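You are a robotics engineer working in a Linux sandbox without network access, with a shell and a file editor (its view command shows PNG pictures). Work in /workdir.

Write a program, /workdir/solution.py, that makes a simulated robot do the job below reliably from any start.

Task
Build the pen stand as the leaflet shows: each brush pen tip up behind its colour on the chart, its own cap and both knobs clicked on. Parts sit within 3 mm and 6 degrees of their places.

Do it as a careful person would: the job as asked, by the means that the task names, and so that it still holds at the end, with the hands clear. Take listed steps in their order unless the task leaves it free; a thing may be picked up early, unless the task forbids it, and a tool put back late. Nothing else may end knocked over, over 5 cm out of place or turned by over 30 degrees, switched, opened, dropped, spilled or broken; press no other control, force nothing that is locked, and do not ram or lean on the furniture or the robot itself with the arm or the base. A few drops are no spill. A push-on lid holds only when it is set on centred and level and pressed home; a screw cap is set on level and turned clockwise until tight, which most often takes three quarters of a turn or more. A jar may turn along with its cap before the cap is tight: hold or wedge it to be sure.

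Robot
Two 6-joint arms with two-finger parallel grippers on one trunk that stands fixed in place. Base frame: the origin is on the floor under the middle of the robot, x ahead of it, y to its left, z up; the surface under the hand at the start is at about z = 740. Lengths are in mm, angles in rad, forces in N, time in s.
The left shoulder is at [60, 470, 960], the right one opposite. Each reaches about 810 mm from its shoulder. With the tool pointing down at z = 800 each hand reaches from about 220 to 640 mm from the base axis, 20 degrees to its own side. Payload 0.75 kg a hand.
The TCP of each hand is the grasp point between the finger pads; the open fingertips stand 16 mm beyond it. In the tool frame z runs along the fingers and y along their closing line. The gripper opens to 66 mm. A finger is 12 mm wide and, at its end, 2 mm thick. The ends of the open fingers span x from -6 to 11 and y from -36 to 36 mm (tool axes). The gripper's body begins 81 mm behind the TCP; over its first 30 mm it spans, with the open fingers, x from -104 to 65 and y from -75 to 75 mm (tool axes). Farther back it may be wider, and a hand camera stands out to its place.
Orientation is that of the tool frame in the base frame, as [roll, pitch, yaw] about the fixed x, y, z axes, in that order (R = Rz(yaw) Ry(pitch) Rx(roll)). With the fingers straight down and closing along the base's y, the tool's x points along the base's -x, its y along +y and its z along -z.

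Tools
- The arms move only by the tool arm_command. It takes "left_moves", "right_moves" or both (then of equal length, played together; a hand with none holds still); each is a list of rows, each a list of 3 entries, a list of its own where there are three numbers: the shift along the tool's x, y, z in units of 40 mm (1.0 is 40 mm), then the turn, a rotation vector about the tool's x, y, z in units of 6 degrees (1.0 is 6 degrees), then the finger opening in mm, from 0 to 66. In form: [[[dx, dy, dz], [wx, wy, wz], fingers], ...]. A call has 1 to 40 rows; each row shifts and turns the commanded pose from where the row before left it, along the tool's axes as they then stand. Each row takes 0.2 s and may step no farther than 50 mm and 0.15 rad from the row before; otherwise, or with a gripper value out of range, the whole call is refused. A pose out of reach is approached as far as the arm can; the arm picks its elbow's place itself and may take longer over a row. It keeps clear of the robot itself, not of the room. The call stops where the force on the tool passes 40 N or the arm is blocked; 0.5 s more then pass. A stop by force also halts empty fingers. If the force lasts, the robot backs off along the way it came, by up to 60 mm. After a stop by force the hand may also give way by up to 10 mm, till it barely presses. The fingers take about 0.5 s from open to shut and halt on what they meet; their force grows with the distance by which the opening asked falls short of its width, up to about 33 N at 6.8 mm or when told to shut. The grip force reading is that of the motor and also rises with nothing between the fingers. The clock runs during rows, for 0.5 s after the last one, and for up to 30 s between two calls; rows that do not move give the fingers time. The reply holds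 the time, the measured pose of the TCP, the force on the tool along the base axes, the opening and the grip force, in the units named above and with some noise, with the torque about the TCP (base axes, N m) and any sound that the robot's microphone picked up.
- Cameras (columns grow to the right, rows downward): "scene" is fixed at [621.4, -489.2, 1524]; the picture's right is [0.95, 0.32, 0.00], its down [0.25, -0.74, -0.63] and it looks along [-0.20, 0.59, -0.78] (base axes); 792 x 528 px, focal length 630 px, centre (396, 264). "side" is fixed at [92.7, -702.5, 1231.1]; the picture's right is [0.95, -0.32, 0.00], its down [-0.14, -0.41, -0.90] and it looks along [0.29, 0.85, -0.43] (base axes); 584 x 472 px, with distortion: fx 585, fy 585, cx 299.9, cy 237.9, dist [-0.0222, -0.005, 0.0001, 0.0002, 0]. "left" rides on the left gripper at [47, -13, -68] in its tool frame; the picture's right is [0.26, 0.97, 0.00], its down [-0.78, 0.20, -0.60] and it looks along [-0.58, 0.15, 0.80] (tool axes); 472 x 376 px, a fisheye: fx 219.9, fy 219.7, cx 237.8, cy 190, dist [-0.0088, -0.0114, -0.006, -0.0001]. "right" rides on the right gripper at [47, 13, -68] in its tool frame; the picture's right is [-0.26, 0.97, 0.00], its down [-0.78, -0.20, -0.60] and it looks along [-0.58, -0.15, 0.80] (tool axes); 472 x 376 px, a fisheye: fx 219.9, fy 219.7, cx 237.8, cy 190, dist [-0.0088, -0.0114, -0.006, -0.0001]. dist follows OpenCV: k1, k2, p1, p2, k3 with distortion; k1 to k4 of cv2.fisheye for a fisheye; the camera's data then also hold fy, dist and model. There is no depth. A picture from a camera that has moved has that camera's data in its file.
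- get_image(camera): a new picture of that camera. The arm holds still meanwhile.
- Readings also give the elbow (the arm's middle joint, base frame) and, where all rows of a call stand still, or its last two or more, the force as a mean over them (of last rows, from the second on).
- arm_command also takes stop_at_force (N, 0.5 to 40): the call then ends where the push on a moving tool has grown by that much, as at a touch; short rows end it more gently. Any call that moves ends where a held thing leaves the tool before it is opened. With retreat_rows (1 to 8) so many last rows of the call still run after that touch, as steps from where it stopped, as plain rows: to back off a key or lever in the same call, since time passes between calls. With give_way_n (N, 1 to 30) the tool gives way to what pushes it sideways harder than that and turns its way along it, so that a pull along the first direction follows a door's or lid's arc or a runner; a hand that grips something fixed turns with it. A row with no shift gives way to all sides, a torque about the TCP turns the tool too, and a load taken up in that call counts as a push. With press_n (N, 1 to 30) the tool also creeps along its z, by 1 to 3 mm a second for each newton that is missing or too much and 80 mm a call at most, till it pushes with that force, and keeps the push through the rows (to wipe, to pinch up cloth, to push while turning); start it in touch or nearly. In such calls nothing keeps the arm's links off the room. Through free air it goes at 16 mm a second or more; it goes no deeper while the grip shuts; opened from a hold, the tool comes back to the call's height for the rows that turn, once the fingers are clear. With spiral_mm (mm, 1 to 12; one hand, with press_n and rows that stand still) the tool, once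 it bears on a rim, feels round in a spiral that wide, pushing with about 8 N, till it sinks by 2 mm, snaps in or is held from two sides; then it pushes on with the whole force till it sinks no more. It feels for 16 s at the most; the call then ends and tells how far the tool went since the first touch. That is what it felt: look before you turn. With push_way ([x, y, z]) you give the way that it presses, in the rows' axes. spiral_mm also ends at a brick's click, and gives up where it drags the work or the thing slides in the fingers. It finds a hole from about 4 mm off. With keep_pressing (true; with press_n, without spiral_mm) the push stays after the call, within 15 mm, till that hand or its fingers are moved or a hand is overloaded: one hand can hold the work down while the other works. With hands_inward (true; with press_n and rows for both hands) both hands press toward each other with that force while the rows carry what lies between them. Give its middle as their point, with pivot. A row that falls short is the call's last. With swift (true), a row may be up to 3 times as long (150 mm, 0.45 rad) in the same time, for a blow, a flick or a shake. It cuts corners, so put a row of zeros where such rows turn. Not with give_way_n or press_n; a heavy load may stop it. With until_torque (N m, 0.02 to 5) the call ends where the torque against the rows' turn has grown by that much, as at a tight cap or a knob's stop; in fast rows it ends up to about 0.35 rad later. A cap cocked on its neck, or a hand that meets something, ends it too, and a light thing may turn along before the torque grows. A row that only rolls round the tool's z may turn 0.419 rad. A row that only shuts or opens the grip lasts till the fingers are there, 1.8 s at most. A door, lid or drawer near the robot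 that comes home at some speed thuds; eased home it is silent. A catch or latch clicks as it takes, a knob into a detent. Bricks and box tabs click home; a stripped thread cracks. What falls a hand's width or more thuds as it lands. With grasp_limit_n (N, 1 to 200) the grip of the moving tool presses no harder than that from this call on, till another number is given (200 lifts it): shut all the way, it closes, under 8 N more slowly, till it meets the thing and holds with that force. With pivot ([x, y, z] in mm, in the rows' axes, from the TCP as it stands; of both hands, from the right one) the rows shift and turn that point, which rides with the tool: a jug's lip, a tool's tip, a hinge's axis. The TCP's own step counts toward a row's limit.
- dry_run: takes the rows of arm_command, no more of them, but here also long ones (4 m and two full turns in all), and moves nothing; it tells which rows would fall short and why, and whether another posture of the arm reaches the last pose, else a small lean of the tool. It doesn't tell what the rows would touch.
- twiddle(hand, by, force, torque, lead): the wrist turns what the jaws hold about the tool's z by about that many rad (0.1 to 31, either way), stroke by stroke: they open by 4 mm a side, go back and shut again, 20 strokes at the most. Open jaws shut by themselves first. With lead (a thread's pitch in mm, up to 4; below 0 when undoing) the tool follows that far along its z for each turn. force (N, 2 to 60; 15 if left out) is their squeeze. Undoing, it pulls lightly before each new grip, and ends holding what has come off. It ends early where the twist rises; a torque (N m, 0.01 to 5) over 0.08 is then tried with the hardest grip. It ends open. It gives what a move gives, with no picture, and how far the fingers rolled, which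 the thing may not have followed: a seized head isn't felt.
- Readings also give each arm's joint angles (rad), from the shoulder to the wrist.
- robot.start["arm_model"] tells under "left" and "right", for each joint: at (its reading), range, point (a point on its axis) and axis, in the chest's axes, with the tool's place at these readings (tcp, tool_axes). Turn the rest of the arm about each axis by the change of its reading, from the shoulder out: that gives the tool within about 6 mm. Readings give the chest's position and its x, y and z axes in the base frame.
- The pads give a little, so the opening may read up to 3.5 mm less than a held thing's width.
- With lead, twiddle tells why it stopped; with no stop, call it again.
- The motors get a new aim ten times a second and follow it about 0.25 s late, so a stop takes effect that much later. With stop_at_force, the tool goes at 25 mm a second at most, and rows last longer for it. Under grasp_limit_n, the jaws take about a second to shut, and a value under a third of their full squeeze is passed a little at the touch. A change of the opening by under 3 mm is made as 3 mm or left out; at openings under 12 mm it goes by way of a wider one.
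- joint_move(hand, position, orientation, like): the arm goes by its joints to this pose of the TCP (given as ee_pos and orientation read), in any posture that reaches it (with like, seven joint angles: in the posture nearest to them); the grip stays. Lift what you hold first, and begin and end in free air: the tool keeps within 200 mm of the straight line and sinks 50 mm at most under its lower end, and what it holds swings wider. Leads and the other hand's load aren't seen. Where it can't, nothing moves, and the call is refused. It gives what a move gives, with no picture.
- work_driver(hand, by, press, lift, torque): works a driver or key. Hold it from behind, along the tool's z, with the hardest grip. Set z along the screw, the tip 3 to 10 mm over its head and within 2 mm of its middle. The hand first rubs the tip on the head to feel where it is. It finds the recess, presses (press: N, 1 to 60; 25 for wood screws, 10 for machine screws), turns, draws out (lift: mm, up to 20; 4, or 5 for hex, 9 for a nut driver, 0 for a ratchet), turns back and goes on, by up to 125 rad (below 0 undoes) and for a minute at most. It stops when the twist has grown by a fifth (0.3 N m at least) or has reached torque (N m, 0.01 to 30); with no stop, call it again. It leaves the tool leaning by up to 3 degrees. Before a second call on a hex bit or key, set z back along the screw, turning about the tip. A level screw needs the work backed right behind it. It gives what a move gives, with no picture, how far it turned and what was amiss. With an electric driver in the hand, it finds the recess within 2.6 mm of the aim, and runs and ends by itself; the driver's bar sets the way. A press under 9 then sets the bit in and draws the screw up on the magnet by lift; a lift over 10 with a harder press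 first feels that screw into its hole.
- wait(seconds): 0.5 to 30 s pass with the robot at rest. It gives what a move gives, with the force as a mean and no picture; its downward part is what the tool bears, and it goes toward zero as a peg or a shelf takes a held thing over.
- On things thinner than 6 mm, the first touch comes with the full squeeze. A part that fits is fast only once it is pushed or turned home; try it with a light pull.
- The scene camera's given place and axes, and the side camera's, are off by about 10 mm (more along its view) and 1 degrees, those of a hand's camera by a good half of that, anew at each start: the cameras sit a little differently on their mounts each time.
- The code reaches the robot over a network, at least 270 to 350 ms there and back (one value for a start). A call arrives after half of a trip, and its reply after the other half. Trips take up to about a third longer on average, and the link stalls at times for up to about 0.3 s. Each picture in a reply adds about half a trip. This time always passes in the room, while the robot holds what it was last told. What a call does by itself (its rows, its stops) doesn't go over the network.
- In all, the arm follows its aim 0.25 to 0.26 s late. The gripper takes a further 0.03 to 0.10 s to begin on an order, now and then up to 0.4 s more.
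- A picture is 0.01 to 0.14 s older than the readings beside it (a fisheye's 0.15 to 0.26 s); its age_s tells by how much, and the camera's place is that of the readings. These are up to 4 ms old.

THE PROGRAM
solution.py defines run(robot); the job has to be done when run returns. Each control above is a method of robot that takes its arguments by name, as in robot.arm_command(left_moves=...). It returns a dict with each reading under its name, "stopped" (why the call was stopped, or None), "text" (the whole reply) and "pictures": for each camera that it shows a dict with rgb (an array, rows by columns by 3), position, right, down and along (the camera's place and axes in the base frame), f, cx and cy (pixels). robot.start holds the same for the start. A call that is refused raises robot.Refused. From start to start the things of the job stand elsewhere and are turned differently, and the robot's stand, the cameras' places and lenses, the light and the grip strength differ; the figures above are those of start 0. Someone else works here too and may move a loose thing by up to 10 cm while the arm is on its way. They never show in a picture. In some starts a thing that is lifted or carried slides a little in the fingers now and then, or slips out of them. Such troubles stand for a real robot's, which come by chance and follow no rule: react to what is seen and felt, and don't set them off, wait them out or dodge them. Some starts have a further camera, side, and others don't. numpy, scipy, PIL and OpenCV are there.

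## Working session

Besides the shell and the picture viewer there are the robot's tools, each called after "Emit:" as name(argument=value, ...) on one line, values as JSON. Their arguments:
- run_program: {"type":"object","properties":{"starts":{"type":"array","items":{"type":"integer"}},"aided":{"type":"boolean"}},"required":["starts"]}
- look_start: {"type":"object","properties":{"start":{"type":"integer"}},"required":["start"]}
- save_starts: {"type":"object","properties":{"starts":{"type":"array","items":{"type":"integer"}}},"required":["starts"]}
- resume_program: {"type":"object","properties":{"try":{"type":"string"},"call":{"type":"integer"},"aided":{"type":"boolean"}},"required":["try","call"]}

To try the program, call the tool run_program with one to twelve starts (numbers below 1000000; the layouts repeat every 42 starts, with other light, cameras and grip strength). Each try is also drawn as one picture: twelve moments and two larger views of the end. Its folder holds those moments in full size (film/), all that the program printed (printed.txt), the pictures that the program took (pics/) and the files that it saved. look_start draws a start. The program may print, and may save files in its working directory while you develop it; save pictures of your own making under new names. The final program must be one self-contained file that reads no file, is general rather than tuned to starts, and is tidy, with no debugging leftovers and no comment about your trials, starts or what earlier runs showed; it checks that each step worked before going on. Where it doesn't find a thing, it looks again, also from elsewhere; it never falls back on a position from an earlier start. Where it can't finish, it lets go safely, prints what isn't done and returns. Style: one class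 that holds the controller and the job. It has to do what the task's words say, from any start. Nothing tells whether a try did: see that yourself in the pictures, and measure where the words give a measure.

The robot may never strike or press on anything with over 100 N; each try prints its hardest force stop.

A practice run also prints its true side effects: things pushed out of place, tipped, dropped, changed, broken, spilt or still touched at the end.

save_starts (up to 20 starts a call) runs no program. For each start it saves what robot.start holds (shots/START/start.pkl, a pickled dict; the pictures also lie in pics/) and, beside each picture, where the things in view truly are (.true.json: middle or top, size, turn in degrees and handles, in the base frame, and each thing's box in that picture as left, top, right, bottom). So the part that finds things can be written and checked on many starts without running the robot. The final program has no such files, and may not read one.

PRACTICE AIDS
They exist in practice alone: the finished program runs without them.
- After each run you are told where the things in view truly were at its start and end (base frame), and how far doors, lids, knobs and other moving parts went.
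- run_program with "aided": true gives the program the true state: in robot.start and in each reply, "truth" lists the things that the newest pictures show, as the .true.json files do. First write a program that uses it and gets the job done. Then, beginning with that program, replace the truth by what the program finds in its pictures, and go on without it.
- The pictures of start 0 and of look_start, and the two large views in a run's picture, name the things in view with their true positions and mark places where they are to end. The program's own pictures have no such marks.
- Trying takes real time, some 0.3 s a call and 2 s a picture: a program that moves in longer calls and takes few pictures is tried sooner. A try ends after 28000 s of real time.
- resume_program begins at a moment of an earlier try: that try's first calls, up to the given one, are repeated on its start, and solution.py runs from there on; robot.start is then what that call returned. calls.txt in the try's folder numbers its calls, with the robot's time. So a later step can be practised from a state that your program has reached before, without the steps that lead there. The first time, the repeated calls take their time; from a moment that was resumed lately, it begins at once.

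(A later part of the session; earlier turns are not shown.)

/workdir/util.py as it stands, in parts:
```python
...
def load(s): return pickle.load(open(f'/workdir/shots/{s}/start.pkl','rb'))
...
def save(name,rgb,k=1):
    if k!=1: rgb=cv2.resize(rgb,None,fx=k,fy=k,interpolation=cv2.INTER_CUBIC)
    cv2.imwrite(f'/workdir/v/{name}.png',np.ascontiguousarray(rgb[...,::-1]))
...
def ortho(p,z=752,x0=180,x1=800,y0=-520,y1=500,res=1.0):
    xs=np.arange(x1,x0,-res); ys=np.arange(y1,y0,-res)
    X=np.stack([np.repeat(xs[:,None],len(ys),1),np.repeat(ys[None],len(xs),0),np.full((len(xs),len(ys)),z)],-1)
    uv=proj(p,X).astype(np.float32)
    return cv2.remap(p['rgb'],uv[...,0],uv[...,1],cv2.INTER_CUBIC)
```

View /workdir/v/a.png

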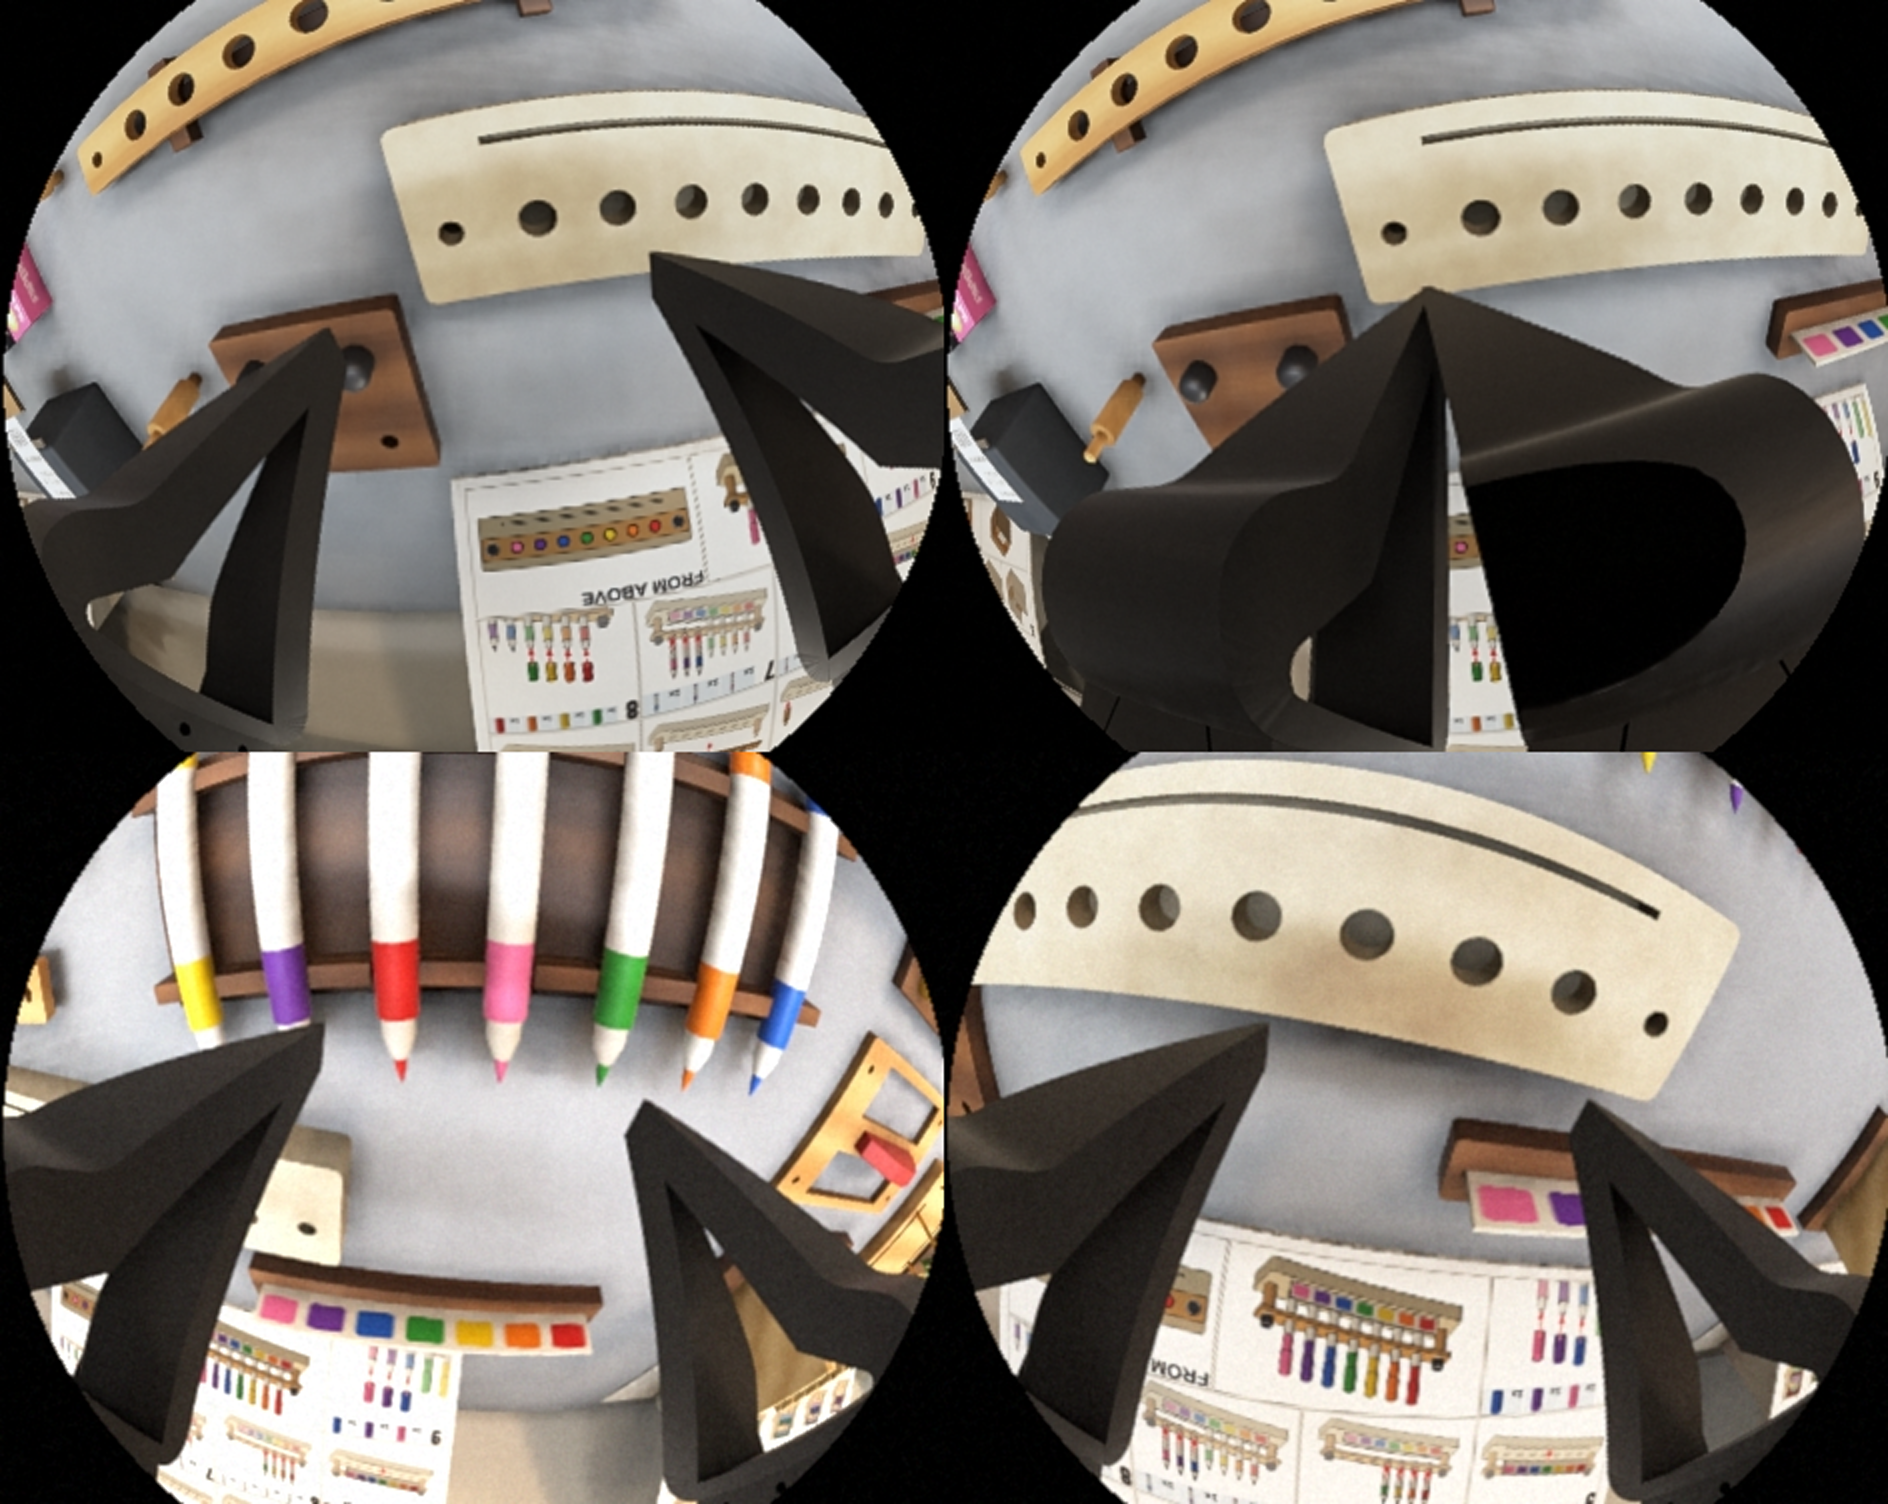

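```bash
mkdir -p /workdir/dev; cd /workdir/dev; cat > kin.py <<'E'
import numpy as np
from scipy.spatial.transform import Rotation as Rot
SIGN={'left':-1.,'right':1.}
L1,L2,L3,BEND=305.9,300.,199.7,0.197
LO=np.array([-3.05,-1.81,0.035,-3.05,-1.83,-3.05]); HI=np.array([3.05,1.22,3.1,3.05,2.19,3.05])
def rz(a): c,s=np.cos(a),np.sin(a); return np.array([[c,-s,0],[s,c,0],[0,0,1.]])
def ry(a): c,s=np.cos(a),np.sin(a); return np.array([[c,0,s],[0,1.,0],[-s,0,c]])
def rx(a): c,s=np.cos(a),np.sin(a); return np.array([[1.,0,0],[0,c,-s],[0,s,c]])
def rexp(w): return Rot.from_rotvec(w).as_matrix()
def rlog(R): return Rot.from_matrix(R).as_rotvec()
def unit(v): v=np.asarray(v,float); return v/np.linalg.norm(v)
def shoulder(h): return np.array([60.,-470*SIGN[h],960])
def fk(h,q,full=False):
    s=SIGN[h]; A=rz(s*q[0]); S=shoulder(h)
    E=S+A@ry(q[1]+BEND)[:,2]*L1; F=A@ry(q[1]+q[2]); W=E+F[:,2]*L2
    G=F@rz(s*q[3]); R=G@ry(q[4])@rz(s*q[5]); p=W+R[:,2]*L3
    if full: return p,R,np.array([S,S,E,W,W,W]),np.array([[0,0,s],A[:,1],A[:,1],s*F[:,2],G[:,1],s*R[:,2]])
    return p,R
def ik(h,p,R,reach=598,flip=False):
    s=SIGN[h]; d=p-R[:,2]*L3-shoulder(h); D=np.linalg.norm(d)
    if D>reach or D<120: return None
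    psi=np.arctan2(d[1],d[0]); a=np.arctan2(np.hypot(d[0],d[1]),d[2])
    b=np.arccos((L1*L1+D*D-L2*L2)/(2*L1*D)); c=np.arccos((L2*L2+D*D-L1*L1)/(2*L2*D))
    q1=a-b-BEND; q2=a+c-q1
    M=(rz(psi)@ry(a+c)).T@R; f=-1 if flip else 1
    q=np.array([s*psi,q1,q2,s*np.arctan2(f*M[1,2],f*M[0,2]),f*np.arccos(np.clip(M[2,2],-1,1)),s*np.arctan2(f*M[2,1],-f*M[2,0])])
    return q if (q>LO).all() and (q<HI).all() else None
def tool(az,tilt,roll=0):
    return rz(np.radians(az))@ry(np.pi-np.radians(tilt))@rz(np.radians(roll))
def pose(r,h): return np.array(r[h+'_ee_pos'],float), Rot.from_euler('xyz',r[h+'_orientation']).as_matrix()
def joints(r,h): return np.delete(np.array(r[h+'_joint angles'],float),2)
CAM={'left':np.array([47.,-13,-68]),'right':np.array([47.,13,-68])}
def rows_along(poses,g):
    rows=[]
    for (p0,R0),(p1,R1) in zip(poses,poses[1:]):
        rows.append([list(R0.T@(p1-p0)/40),list(np.degrees(rlog(R0.T@R1))/6),g])
    return rows
def jpath(h,qs,step=35,turn=0.13):
    out=[fk(h,qs[0])]
    for a,b in zip(qs,qs[1:]):
        n=1
        while True:
            P=[fk(h,a+(b-a)*k/n) for k in range(n+1)]
            if all(np.linalg.norm(y[0]-x[0])<step and np.linalg.norm(rlog(x[1].T@y[1]))<turn for x,y in zip(P,P[1:])) and np.abs(b-a).max()/n<0.2: break
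            n+=1
        out+=P[1:]
    return out
def lpath(a,b,step=35,turn=0.13):
    w=rlog(a[1].T@b[1]); n=int(max(1,np.ceil(np.linalg.norm(b[0]-a[0])/step),np.ceil(np.linalg.norm(w)/turn)))
    return [(a[0]+(b[0]-a[0])*k/n,a[1]@rexp(w*k/n)) for k in range(n+1)]
class Bot:
    def __init__(s,robot): s.robot=robot; s.r=robot.start; s.log=[]; s.g={'left':66,'right':66}; s.verbose=True
    def send(s,h,rows,**kw):
        for i in range(0,len(rows),40):
            s.r=s.robot.arm_command(**{h+'_moves':rows[i:i+40]},**kw)
            s.log.append(('cmd',h,rows[i:i+40],kw,s.r))
            if s.r['stopped']: print('STOP',s.r['stopped']); break
        return s.r
    def still(s,h,n=1): return [[[0,0,0],[0,0,0],s.g[h]]]*n
    def rep(s,h,p,R):
        q,Q=pose(s.r,h)
        if s.verbose: print(h,np.round(p),'err',np.round(q-p,1),np.round(np.degrees(rlog(Q@R.T)),1),'t',s.r['time'],s.r[h+'_ft_force'])
    def goj(s,h,p,R,**kw):
        p=np.array(p,float); q=ik(h,p,R); assert q is not None
        s.send(h,rows_along(jpath(h,[joints(s.r,h),q]),s.g[h])+s.still(h),**kw); s.rep(h,p,R)
    def gol(s,h,p,R,step=35,**kw):
        p=np.array(p,float)
        s.send(h,rows_along(lpath(pose(s.r,h),(p,R),step),s.g[h])+s.still(h),**kw); s.rep(h,p,R)
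    def grip(s,h,g,n=4,**kw): s.g[h]=g; s.send(h,s.still(h,n),**kw)
    def pic(s,c,tag=''):
        r=s.robot.get_image(camera=c); s.log.append(('pic',c,tag,r,s.r)); return r['pictures'][c]
    def dump(s):
        import pickle; pickle.dump(s.log,open('log.pkl','wb'))
E
cd /workdir; python3 -c "
import sys; sys.path.insert(0,'dev')
from kin import *; from util import *
for s in range(3):
  st=load(s)
  for h in SIGN:
    p,R=pose(st,h); q=joints(st,h); P,Q=fk(h,q); print(P-p,np.degrees(rlog(Q@R.T)),ik(h,p,R)-q)
    c=st['pictures'][h]; print(R.T@(c['position']-p), (R.T@np.array([c['right'],c['down'],c['along']]).T).T.round(4).tolist(),c['f'],c['fy'],c['cx'],c['cy'],c['dist'])
"
cat > solution.py <<'E'
import sys; sys.path.insert(0,'/workdir/dev')
from kin import *
def run(robot):
    b=Bot(robot); rng=np.random.default_rng(1)
    T={}
    for t in robot.start['truth']: T.setdefault(t['name'],[]).append(np.array(t['centre']))
    park={'left':([300,420,1000],tool(0,0)),'right':([300,-420,1000],tool(0,0))}
    def view(h,X,tag,dist,zmin,tilts=(0,50),flip=0.0,azr=70):
        for k in range(3000):
            base=np.degrees(np.arctan2(*(X-shoulder(h))[1::-1]))
            R=tool(base+rng.uniform(-azr,azr),rng.uniform(*tilts),rng.uniform(-50,50)+(rng.choice([-130,130]) if rng.random()<flip else 0))
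            a=np.radians(rng.uniform(2,22)); p=X-R@np.array([-np.sin(a),0,np.cos(a)])*rng.uniform(*dist)-R@CAM[h]
            q=ik(h,p,R,592)
            body=p+np.array([[x,y,-81] for x in(-104,65) for y in(-75,75)]+[[0,36,16],[0,-36,16],[65,0,-55]])@R.T
            if q is None or q[4]<0.3 or body[:,2].min()<zmin or body[:,0].max()>620: continue
            pp,RR=pose(b.r,h)
            ok=all((P[0]+np.array([[x,y,-81] for x in(-104,65) for y in(-75,75)]+[[0,36,16],[0,-36,16]])@P[1].T)[:,2].min()>min(zmin,825) for P in jpath(h,[joints(b.r,h),q])[1:])
            if not ok: continue
            b.goj(h,p,R); b.pic(h,tag); return
        print('no view',h,tag)
    b.goj('left',*park['left']); b.goj('right',*park['right']); b.pic('scene','clear'); b.pic('side','clear')
    F=T['pen stand foot'][0]+[0,0,12]
    for h in('left','right'):
        for i in range(22): view(h,F+[0,rng.uniform(-60,60)-SIGN[h]*50,0],'foot',(150,260),820,flip=0.2)
        if h=='left':
            for i in range(4): view(h,T['pink brush pen'][0]+[20,0,0],'pen',(120,170),790,(0,40))
            for i in range(4): view(h,T['colour chart'][0],'chart',(130,190),810,(10,50))
            b.goj(h,[380,300,950],tool(0,0))
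        else:
            for i in range(4): view(h,T['pen deck'][0],'deck',(140,200),820,(0,30))
            for i in range(4): view(h,T['pillar knob'][0]+[0,-30,0],'knob',(120,160),820,(10,50))
            for i in range(4): view(h,T['pillar'][i%2],'pillar',(120,160),820,(30,55))
            for i in range(4): view(h,T['orange brush pen cap'][0]+[0,40*(i-1),0],'cap',(120,160),805,(0,50))
            b.goj(h,[380,-300,950],tool(0,0))
            for y in(-20,60):
                b.goj(h,[560,y,930],tool(25,50)); b.pic(h,'leaflet')
        b.goj(h,*park[h])
    b.dump()
E
```

```text
[-0.08264323 -0.5704095   0.02930905] [-0.00490443  0.08349678 -0.13541826] [-0.00111612 -0.00122905  0.00180211 -0.00056487 -0.0019149   0.00136499]
[ 46.63029283 -13.0941941  -67.72811729] [[0.2548, 0.9669, 0.0008], [-0.7767, 0.2052, -0.5955], [-0.5759, 0.1511, 0.8034]] 219.9 219.7 237.8 190.0 [-0.0088 -0.0114 -0.006  -0.0001]
[-0.08597268 -0.03957667  0.05384503] [-0.05677358  0.03246137  0.07610919] [-0.00016069 -0.00052504  0.00100688  0.0001528  -0.00161588  0.00115334]
[ 47.09898423  13.17449794 -68.08552187] [[-0.2564, 0.9666, 0.0013], [-0.7763, -0.2051, -0.5961], [-0.5758, -0.1538, 0.8028]] 219.9 219.7 237.8 190.0 [-0.0088 -0.0114 -0.006  -0.0001]
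[ 0.12773676 -0.01515503 -0.51000929] [ 0.02036442  0.06195256 -0.01979241] [ 4.84600539e-04 -1.08607689e-03 -7.94708381e-05 -6.25355877e-04
  2.23639980e-04  8.49852166e-04]
[ 46.56097389 -12.913047   -67.75167103] [[0.2558, 0.9667, -0.0004], [-0.776, 0.205, -0.5965], [-0.5765, 0.153, 0.8026]] 219.9 219.7 237.8 190.0 [-0.0088 -0.0114 -0.006  -0.0001]
[-0.00385684  0.72636331  0.33544683] [ 0.09066361 -0.01970295  0.07642455] [-0.00073876 -0.00109369  0.00270064 -0.00070844 -0.00015445  0.00055487]
[ 47.23106337  13.2426828  -68.11738402] [[-0.2551, 0.967, -0.0005], [-0.7757, -0.2049, -0.5969], [-0.5772, -0.1519, 0.8023]] 219.9 219.7 237.8 190.0 [-0.0088 -0.0114 -0.006  -0.0001]
[ 0.50857673 -0.23364408 -0.26991326] [-0.00128086  0.00402625 -0.12414513] [ 8.17183715e-04 -1.56804726e-03  1.22271489e-03 -3.22676202e-05
  3.35328402e-04  2.98036966e-03]
[ 48.71826503 -11.82536069 -67.71153149] [[0.2561, 0.9667, -0.0001], [-0.7759, 0.2054, -0.5964], [-0.5766, 0.1528, 0.8027]] 219.9 219.7 237.8 190.0 [-0.0088 -0.0114 -0.006  -0.0001]
[ 0.41041294 -0.11724399 -0.15828828] [-0.0973106   0.07570323 -0.03685937] [ 0.00103648 -0.00224644  0.00303991 -0.00035587 -0.00291569  0.00032847]
[ 48.03279351  11.44598619 -68.12730838] [[-0.2552, 0.967, 0.0004], [-0.7769, -0.2047, -0.5953], [-0.5755, -0.1521, 0.8035]] 219.9 219.7 237.8 190.0 [-0.0088 -0.0114 -0.006  -0.0001]
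```

Emit:
run_program(starts=[0,42], aided=true)

```text
start 0: the program ran to its end; ended at 296 s after 148 calls; force stops 0; side effects: none; picture: runs/005_start0/film.png
truly, at the start (base frame, mm): pen stand foot middle [468.0, 84.0, 752.0], turned -91.0 degrees; pillar middle [360.0, -270.0, 776.0], turned 94.0 degrees; pillar middle [529.0, -232.0, 776.0], turned -72.0 degrees; pen deck middle [371.0, -77.0, 756.0], turned -88.0 degrees; colour chart middle [559.0, 287.0, 765.0], turned -86.0 degrees; red brush pen middle [318.0, 236.0, 759.0], turned -78.0 degrees; orange brush pen middle [296.0, 342.0, 759.0], turned -78.0 degrees; yellow brush pen middle [332.0, 165.0, 759.0], turned -78.0 degrees; green brush pen middle [303.0, 307.0, 759.0], turned -78.0 degrees; blue brush pen middle [289.0, 377.0, 759.0], turned -78.0 degrees; purple brush pen middle [325.0, 200.0, 759.0], turned -78.0 degrees; pink brush pen middle [311.0, 271.0, 759.0], turned -78.0 degrees; pillar knob middle [530.0, -108.0, 765.0], turned -93.0 degrees; pillar knob middle [526.0, -168.0, 765.0], turned -93.0 degrees; red brush pen cap middle [272.0, -7.0, 768.0], turned -97.0 degrees; orange brush pen cap middle [272.0, -121.0, 758.0], turned 157.0 degrees
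truly, at the end (base frame, mm): pen stand foot middle [468.0, 84.0, 752.0], turned -91.0 degrees; pillar middle [360.0, -270.0, 776.0], turned 94.0 degrees; pillar middle [529.0, -232.0, 776.0], turned -72.0 degrees; pen deck middle [371.0, -77.0, 756.0], turned -88.0 degrees; colour chart middle [559.0, 287.0, 765.0], turned -86.0 degrees; red brush pen middle [318.0, 236.0, 759.0], turned -78.0 degrees; orange brush pen middle [296.0, 342.0, 759.0], turned -78.0 degrees; yellow brush pen middle [332.0, 165.0, 759.0], turned -78.0 degrees; green brush pen middle [303.0, 307.0, 759.0], turned -78.0 degrees; blue brush pen middle [289.0, 377.0, 759.0], turned -78.0 degrees; purple brush pen middle [325.0, 200.0, 759.0], turned -78.0 degrees; pink brush pen middle [311.0, 271.0, 759.0], turned -78.0 degrees; pillar knob middle [530.0, -108.0, 765.0], turned -93.0 degrees; pillar knob middle [526.0, -168.0, 765.0], turned -93.0 degrees; red brush pen cap middle [272.0, -7.0, 768.0], turned -97.0 degrees; orange brush pen cap middle [272.0, -121.0, 758.0], turned 157.0 degrees
 7.7] [ 0.4 -0.9 -0.3] t 193.1 [-5.2, -7.4, -0.8]
right [366.  59. 895.] err [ 0.2  1.9 -1. ] [-0.2 -0.1  0.1] t 195.2 [-3.1, -9.2, -0.6]
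right [347.  24. 904.] err [  0.5  -0.7 -12.8] [-1.   0.2 -0.4] t 197.7 [2.7, 9.3, -1.0]
right [422. -53. 876.] err [0.8 0.2 1.5] [0.3 0.4 0. ] t 200.6 [3.9, 5.4, -1.4]
right [346.  31. 861.] err [-0.7 -2.1 13.4] [ 1.1 -0.5  0.3] t 206.1 [-1.6, -5.1, 0.6]
right [464.  -4. 878.] err [-2.1  1.4 -0.2] [-0.2  0.2  0.1] t 210.8 [-4.1, -6.5, 0.8]
right [467.  45. 898.] err [0.8 2.2 0.4] [ 0.1 -0.1 -0.1] t 216.5 [-7.9, -8.0, -1.0]
right [453.   8. 930.] err [  0.    0.4 -12.2] [-0.5  0.7  0.4] t 219.5 [6.3, 7.6, -0.4]
right [452. -30. 856.] err [ 0.4 -0.1  0.6] [-0.1  0.2 -0.4] t 225.0 [4.7, 4.4, -1.4]
right [381. -95. 872.] err [-0.3  0.   2.4] [ 0.8 -0.5 -0.4] t 227.9 [4.8, 3.7, -1.7]
right [355. -73. 859.] err [ 0.4 -1.5 -1.6] [-0.5  0.2  0.2] t 230.0 [4.3, 5.4, -1.5]
right [393. -87. 848.] err [-0.5 -1.4 11.3] [ 0.5 -0.6 -0.1] t 233.5 [-4.9, -4.9, 0.2]
right [330. -88. 846.] err [ 1.7  0.6 -9.4] [-0.6  0.4 -0.1] t 238.6 [3.7, 5.2, -1.5]
right [ 513. -142.  861.] err [-1.  -0.7  9.1] [ 0.6 -0.  -0.3] t 241.4 [-3.6, -3.9, 1.5]
right [ 527. -126.  847.] err [-1.5  1.4  0.5] [ 0.4 -0.2  0.4] t 245.5 [-5.3, -3.2, -0.4]
right [ 518. -148.  839.] err [3.6 0.4 1.7] [ 0.4 -0.5 -0.4] t 249.4 [-0.2, -1.4, 1.1]
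right [ 529. -142.  854.] err [ -3.2   0.9 -13. ] [-0.8  1.2  0.1] t 252.1 [5.9, 4.1, -2.0]
right [ 322. -285.  854.] err [2.8 2.3 5.2] [ 0.6 -1.1  0. ] t 255.4 [1.9, 3.7, -0.9]
right [ 478. -221.  848.] err [-3.3 -2.8  1.8] [-0.1  0.2  0.7] t 259.7 [-4.6, -4.1, 0.7]
right [ 311. -253.  849.] err [ 3.8  1.2 -4.1] [ 0.1  0.  -0.7] t 262.5 [2.1, 4.2, -2.9]
right [ 487. -219.  847.] err [-4.1 -2.8  2.9] [-0.  -0.5  0. ] t 265.2 [-4.0, -3.5, 1.1]
right [ 292. -164.  837.] err [ 1.5  2.6 -3.4] [-0.4  0.1 -0.2] t 270.5 [2.5, 4.1, -1.4]
right [263. -86. 831.] err [-1.6 -3.3  6.1] [ 0.5 -0.4 -0.4] t 274.0 [-2.6, -3.1, -0.1]
right [271. -73. 830.] err [2.5 4.  2.9] [ 0.3 -0.3  0.4] t 276.1 [0.6, -0.1, 2.0]
right [268. -80. 844.] err [-1.1 -0.7 -8.4] [-0.7  1.   0.2] t 278.8 [3.0, 2.9, -3.2]
right [ 380. -300.  950.] err [-5.9 -3.3 -3.5] [ 0.3  0.9 -0. ] t 285.5 [-0.4, 0.1, -3.0]
right [560. -20. 930.] err [ 2.3 -1.5  7.8] [-0.1 -0.8 -0.3] t 288.7 [-4.5, -4.7, 0.4]
right [560.  60. 930.] err [ 3.3 -0.7  3.5] [-0.3 -0.3 -0. ] t 291.0 [-6.5, -9.0, -0.3]
right [ 300. -420. 1000.] err [-0.1  2.3 -5.5] [ 1.1 -0.2  0.3] t 296.3 [3.7, 0.7, 0.7]

start 42: the program ran to its end; ended at 289 s after 149 calls; force stops 0; side effects: none; picture: runs/005_start42/film.png
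truly, at the start (base frame, mm): pen stand foot middle [468.0, 84.0, 752.0], turned -91.0 degrees; pillar middle [360.0, -270.0, 776.0], turned 94.0 degrees; pillar middle [529.0, -232.0, 776.0], turned -72.0 degrees; pen deck middle [371.0, -77.0, 756.0], turned -88.0 degrees; colour chart middle [559.0, 287.0, 765.0], turned -86.0 degrees; red brush pen middle [318.0, 237.0, 759.0], turned -78.0 degrees; orange brush pen middle [296.0, 342.0, 759.0], turned -78.0 degrees; yellow brush pen middle [332.0, 165.0, 759.0], turned -78.0 degrees; green brush pen middle [303.0, 307.0, 759.0], turned -78.0 degrees; blue brush pen middle [289.0, 377.0, 759.0], turned -78.0 degrees; purple brush pen middle [325.0, 200.0, 759.0], turned -78.0 degrees; pink brush pen middle [311.0, 271.0, 759.0], turned -78.0 degrees; pillar knob middle [530.0, -108.0, 765.0], turned -93.0 degrees; pillar knob middle [526.0, -168.0, 765.0], turned -93.0 degrees; red brush pen cap middle [272.0, -7.0, 768.0], turned -97.0 degrees; orange brush pen cap middle [272.0, -121.0, 758.0], turned 157.0 degrees
truly, at the end (base frame, mm): pen stand foot middle [468.0, 84.0, 752.0], turned -91.0 degrees; pillar middle [360.0, -270.0, 776.0], turned 94.0 degrees; pillar middle [529.0, -232.0, 776.0], turned -72.0 degrees; pen deck middle [371.0, -77.0, 756.0], turned -88.0 degrees; colour chart middle [559.0, 287.0, 765.0], turned -86.0 degrees; red brush pen middle [318.0, 237.0, 759.0], turned -78.0 degrees; orange brush pen middle [296.0, 342.0, 759.0], turned -78.0 degrees; yellow brush pen middle [332.0, 165.0, 759.0], turned -78.0 degrees; green brush pen middle [303.0, 307.0, 759.0], turned -78.0 degrees; blue brush pen middle [289.0, 377.0, 759.0], turned -78.0 degrees; purple brush pen middle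 [325.0, 200.0, 759.0], turned -78.0 degrees; pink brush pen middle [311.0, 271.0, 759.0], turned -78.0 degrees; pillar knob middle [530.0, -108.0, 765.0], turned -93.0 degrees; pillar knob middle [526.0, -168.0, 765.0], turned -93.0 degrees; red brush pen cap middle [272.0, -7.0, 768.0], turned -97.0 degrees; orange brush pen cap middle [272.0, -121.0, 758.0], turned 157.0 degrees
 [ 0.1  0.2 -0.4] t 197.3 [-2.8, -2.1, 0.5]
right [426.  -0. 887.] err [ 0.3  3.9 -6.6] [0.2 0.5 0.1] t 201.9 [3.6, 5.8, -0.8]
right [474. -13. 884.] err [-1.6 -1.8  9.1] [ 0.4 -0.4 -0.3] t 208.6 [0.2, 0.6, 0.6]
right [491. -41. 887.] err [  0.   -0.2 -16. ] [-0.9  0.9  0.2] t 213.2 [6.7, 4.3, -1.7]
right [443. -26. 860.] err [0.1 0.4 4. ] [ 0.1 -0.3 -0. ] t 215.9 [3.7, 4.9, -2.0]
right [392. -31. 922.] err [-0.6 -2.9 10.8] [ 0.9 -0.4 -0.3] t 219.0 [-2.5, -5.2, -0.9]
right [444.  -8. 941.] err [ 2.2 -0.7  0.7] [-0.3 -0.5 -0.2] t 221.0 [-6.3, -7.9, -2.9]
right [475. -21. 856.] err [1.9 1.7 6.8] [ 0.5 -0.5  0.1] t 223.1 [1.6, 0.8, 2.1]
right [449. -33. 890.] err [ -5.3   3.  -16.1] [-0.7  1.3  0.6] t 225.5 [5.6, 4.1, -2.3]
right [ 400. -108.  843.] err [-1.1 -0.6  0.3] [ 0.3 -0.  -0.7] t 228.2 [-0.6, -0.7, -2.4]
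right [358. -92. 870.] err [ 0.6 -2.3 -2.4] [-0.2 -0.2  0.1] t 233.4 [1.2, 1.5, -1.8]
right [371. -60. 840.] err [ 1.7  4.7 14.3] [ 0.9 -0.9  0.2] t 238.1 [-0.6, 1.1, 1.7]
right [369. -88. 857.] err [ -0.1  -2.9 -12.5] [-1.   0.6 -0.5] t 241.7 [2.9, 4.7, -1.2]
right [ 492. -150.  846.] err [-2.7 -0.5  0.9] [ 0.4  0.4 -0.5] t 244.4 [3.4, 4.1, -2.6]
right [ 500. -139.  841.] err [ 1.  -0.7  9.2] [ 0.5 -0.7  0.7] t 247.6 [-3.8, -5.4, 0.6]
right [ 500. -138.  844.] err [ 1.1 -1.8 -0.9] [ 0.3 -0.1 -0.8] t 249.5 [-3.5, -3.4, 1.6]
right [ 516. -135.  854.] err [ -1.9   2.9 -10.4] [-1.   0.9  0.5] t 252.1 [5.0, 4.1, -2.1]
right [ 331. -268.  851.] err [ 6.3 -1.   2. ] [ 0.9 -0.8  0.1] t 254.9 [2.5, 2.1, -1.7]
right [ 491. -232.  847.] err [-5.8  0.1  6.1] [ 0.  -0.  -0.1] t 257.4 [-3.7, -2.6, 1.6]
right [ 324. -297.  851.] err [ 5.4  1.1 -1.9] [ 0.2 -0.4 -0.5] t 260.5 [1.6, 3.0, -3.1]
right [ 486. -234.  843.] err [-4.   1.5 -1. ] [0.3 0.5 0.6] t 263.1 [-3.0, -3.9, 0.8]
right [ 292. -182.  834.] err [ 1.3 -0.6 -6.9] [-0.7 -0.3 -0.4] t 266.4 [2.2, 2.9, -2.1]
right [ 281. -129.  830.] err [-1.2 -1.7  4.6] [ 0.3 -0.  -0.5] t 268.8 [-2.1, -4.7, 0.1]
right [307. -56. 842.] err [-0.7 -0.5 -1.2] [-0.4 -0.3  0.5] t 271.4 [-3.4, -5.2, -0.8]
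right [284. -29. 831.] err [ 1.  -1.1  1.6] [-0.   0.2 -0.4] t 274.3 [-2.8, -5.4, 1.5]
right [ 380. -300.  950.] err [-2.8  2.7 -5.6] [0.6 0.6 0.4] t 278.7 [4.7, 2.0, -0.1]
right [560. -20. 930.] err [-0.9 -0.9 -1.2] [-0.5  0.2 -0.5] t 281.7 [-4.6, -4.5, 0.1]
right [560.  60. 930.] err [1.2 1.2 3.1] [-0.4 -0.5  0.1] t 284.0 [-6.1, -7.2, -0.2]
right [ 300. -420. 1000.] err [ 7.4 -3.8 -5.7] [ 1.3 -0.3  0. ] t 289.3 [4.0, -0.2, 1.3]
```

```bash
cd /workdir; cat >> util.py <<'E'
def pics(run,tag=None):
    L=pickle.load(open(f'/workdir/runs/{run}/log.pkl','rb'))
    out=[]
    for e in L:
        if e[0]=='pic' and (tag is None or e[2]==tag):
            p=e[3]['pictures'][e[1]]; p['cam']=e[1]; p['tag']=e[2]; p['r']=e[4]; p['truth']=e[3].get('truth'); out.append(p)
    return out
def grid(name,ims,n,k=1):
    ims=list(ims); h=max(i.shape[0] for i in ims); w=max(i.shape[1] for i in ims)
    ims=[np.pad(i,((0,h-i.shape[0]),(0,w-i.shape[1]),(0,0))) for i in ims]
    while len(ims)%n: ims.append(np.zeros_like(ims[0]))
    save(name,np.vstack([np.hstack(ims[i:i+n]) for i in range(0,len(ims),n)]),k)
E
python3 -c "
from util import *
P=[p for p in pics('005_start0') if p['tag'] in('knob','pillar','cap','deck','chart','pen')]
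grid('a',[p['rgb'][:260] for p in P],4)
P=pics('005_start0','leaflet')
grid('b',[p['rgb'][::-1,::-1] for p in P],2,2)
"
```

```text
(no output)
```

View /workdir/v/a.png

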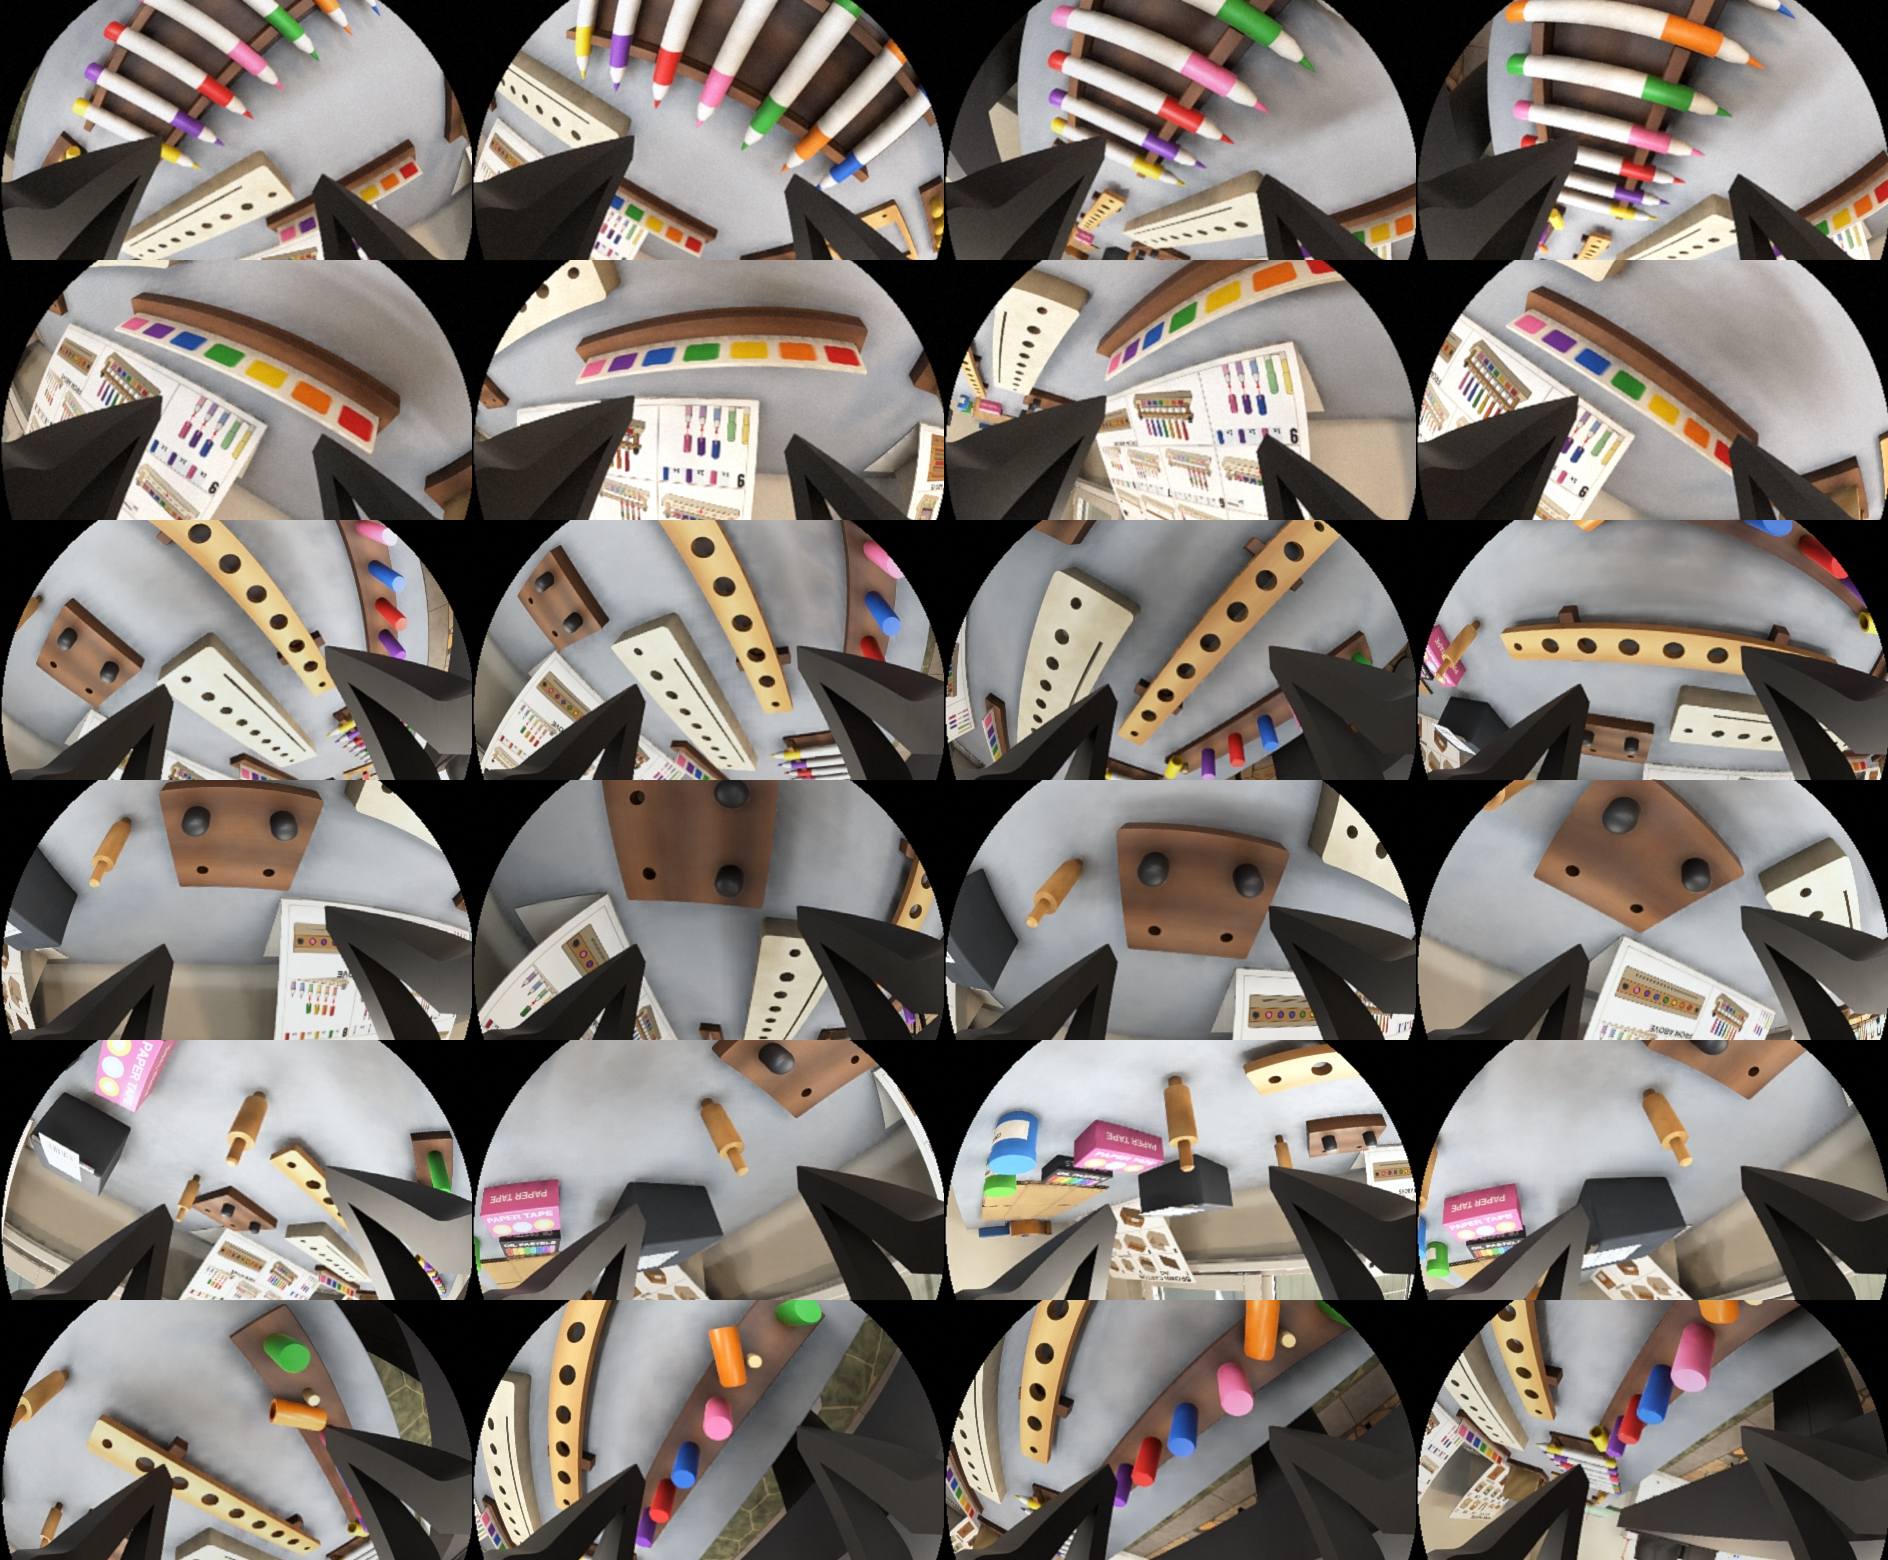

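View /workdir/v/b.png

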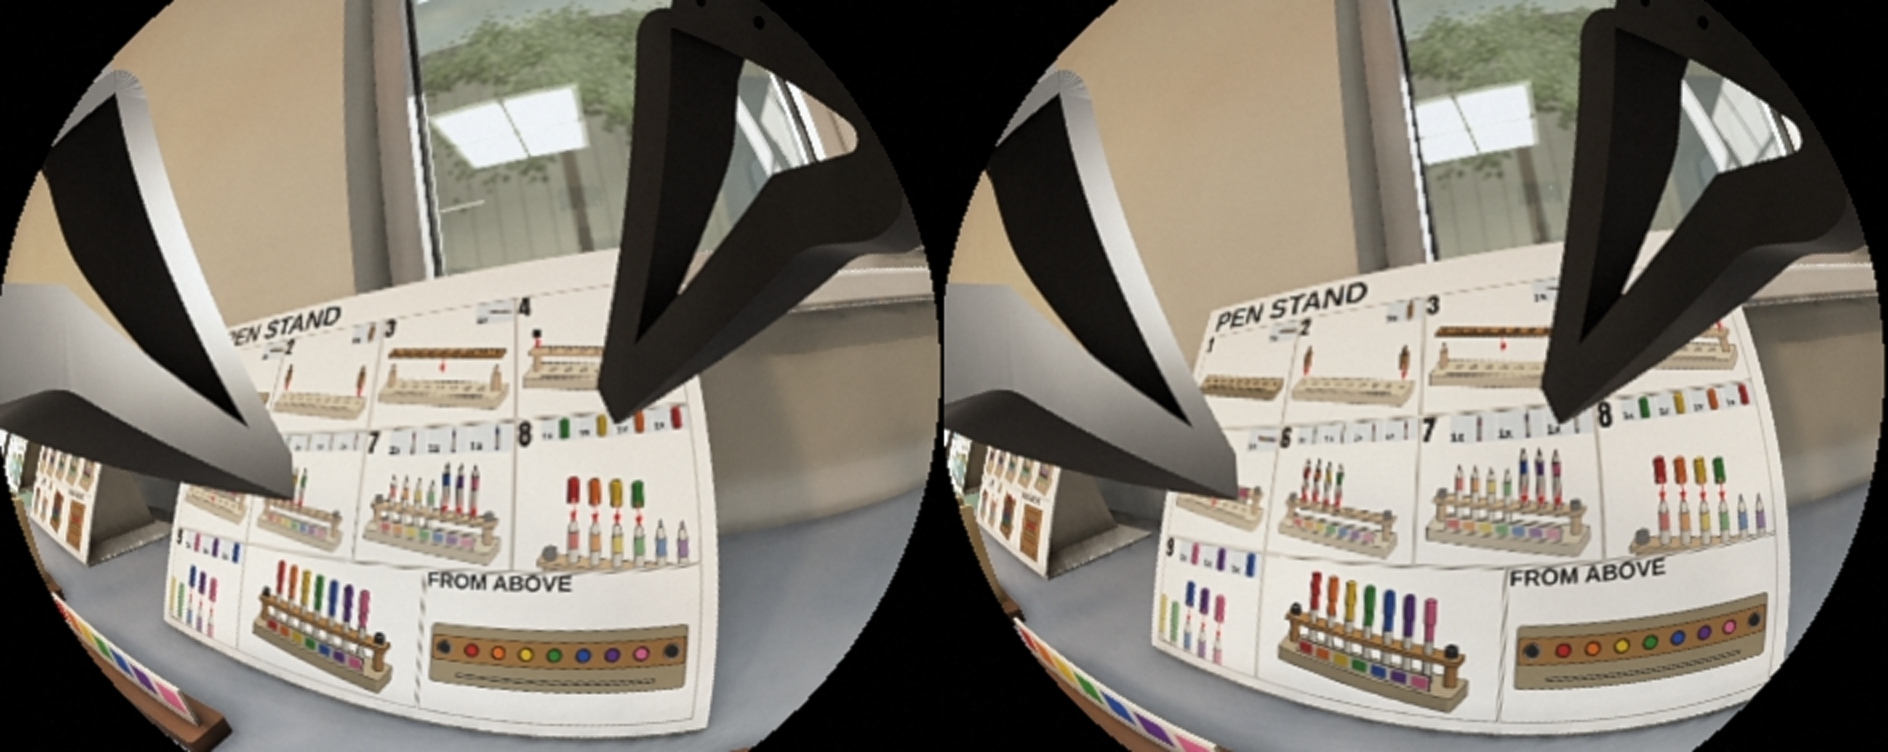

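```bash
cd /workdir; python3 -c "
from util import *
P=pics('005_start0','foot')
ims=[]
for p in P[::5][:8]:
    o=ortho(p,764,400,540,-90,260,0.4).copy()
    c,s=np.cos(np.radians(-91)),np.sin(np.radians(-91))
    pts=np.array([[468+c*a-s*b,84+s*a+c*b] for a,b in((147,38),(147,-38),(-147,-38),(-147,38))])
    cv2.polylines(o,[np.int32(np.c_[(260-pts[:,1])/.4,(540-pts[:,0])/.4])],True,(255,0,0),1)
    ims.append(o)
grid('a',ims,2)
"
```

```text
(no output)
```

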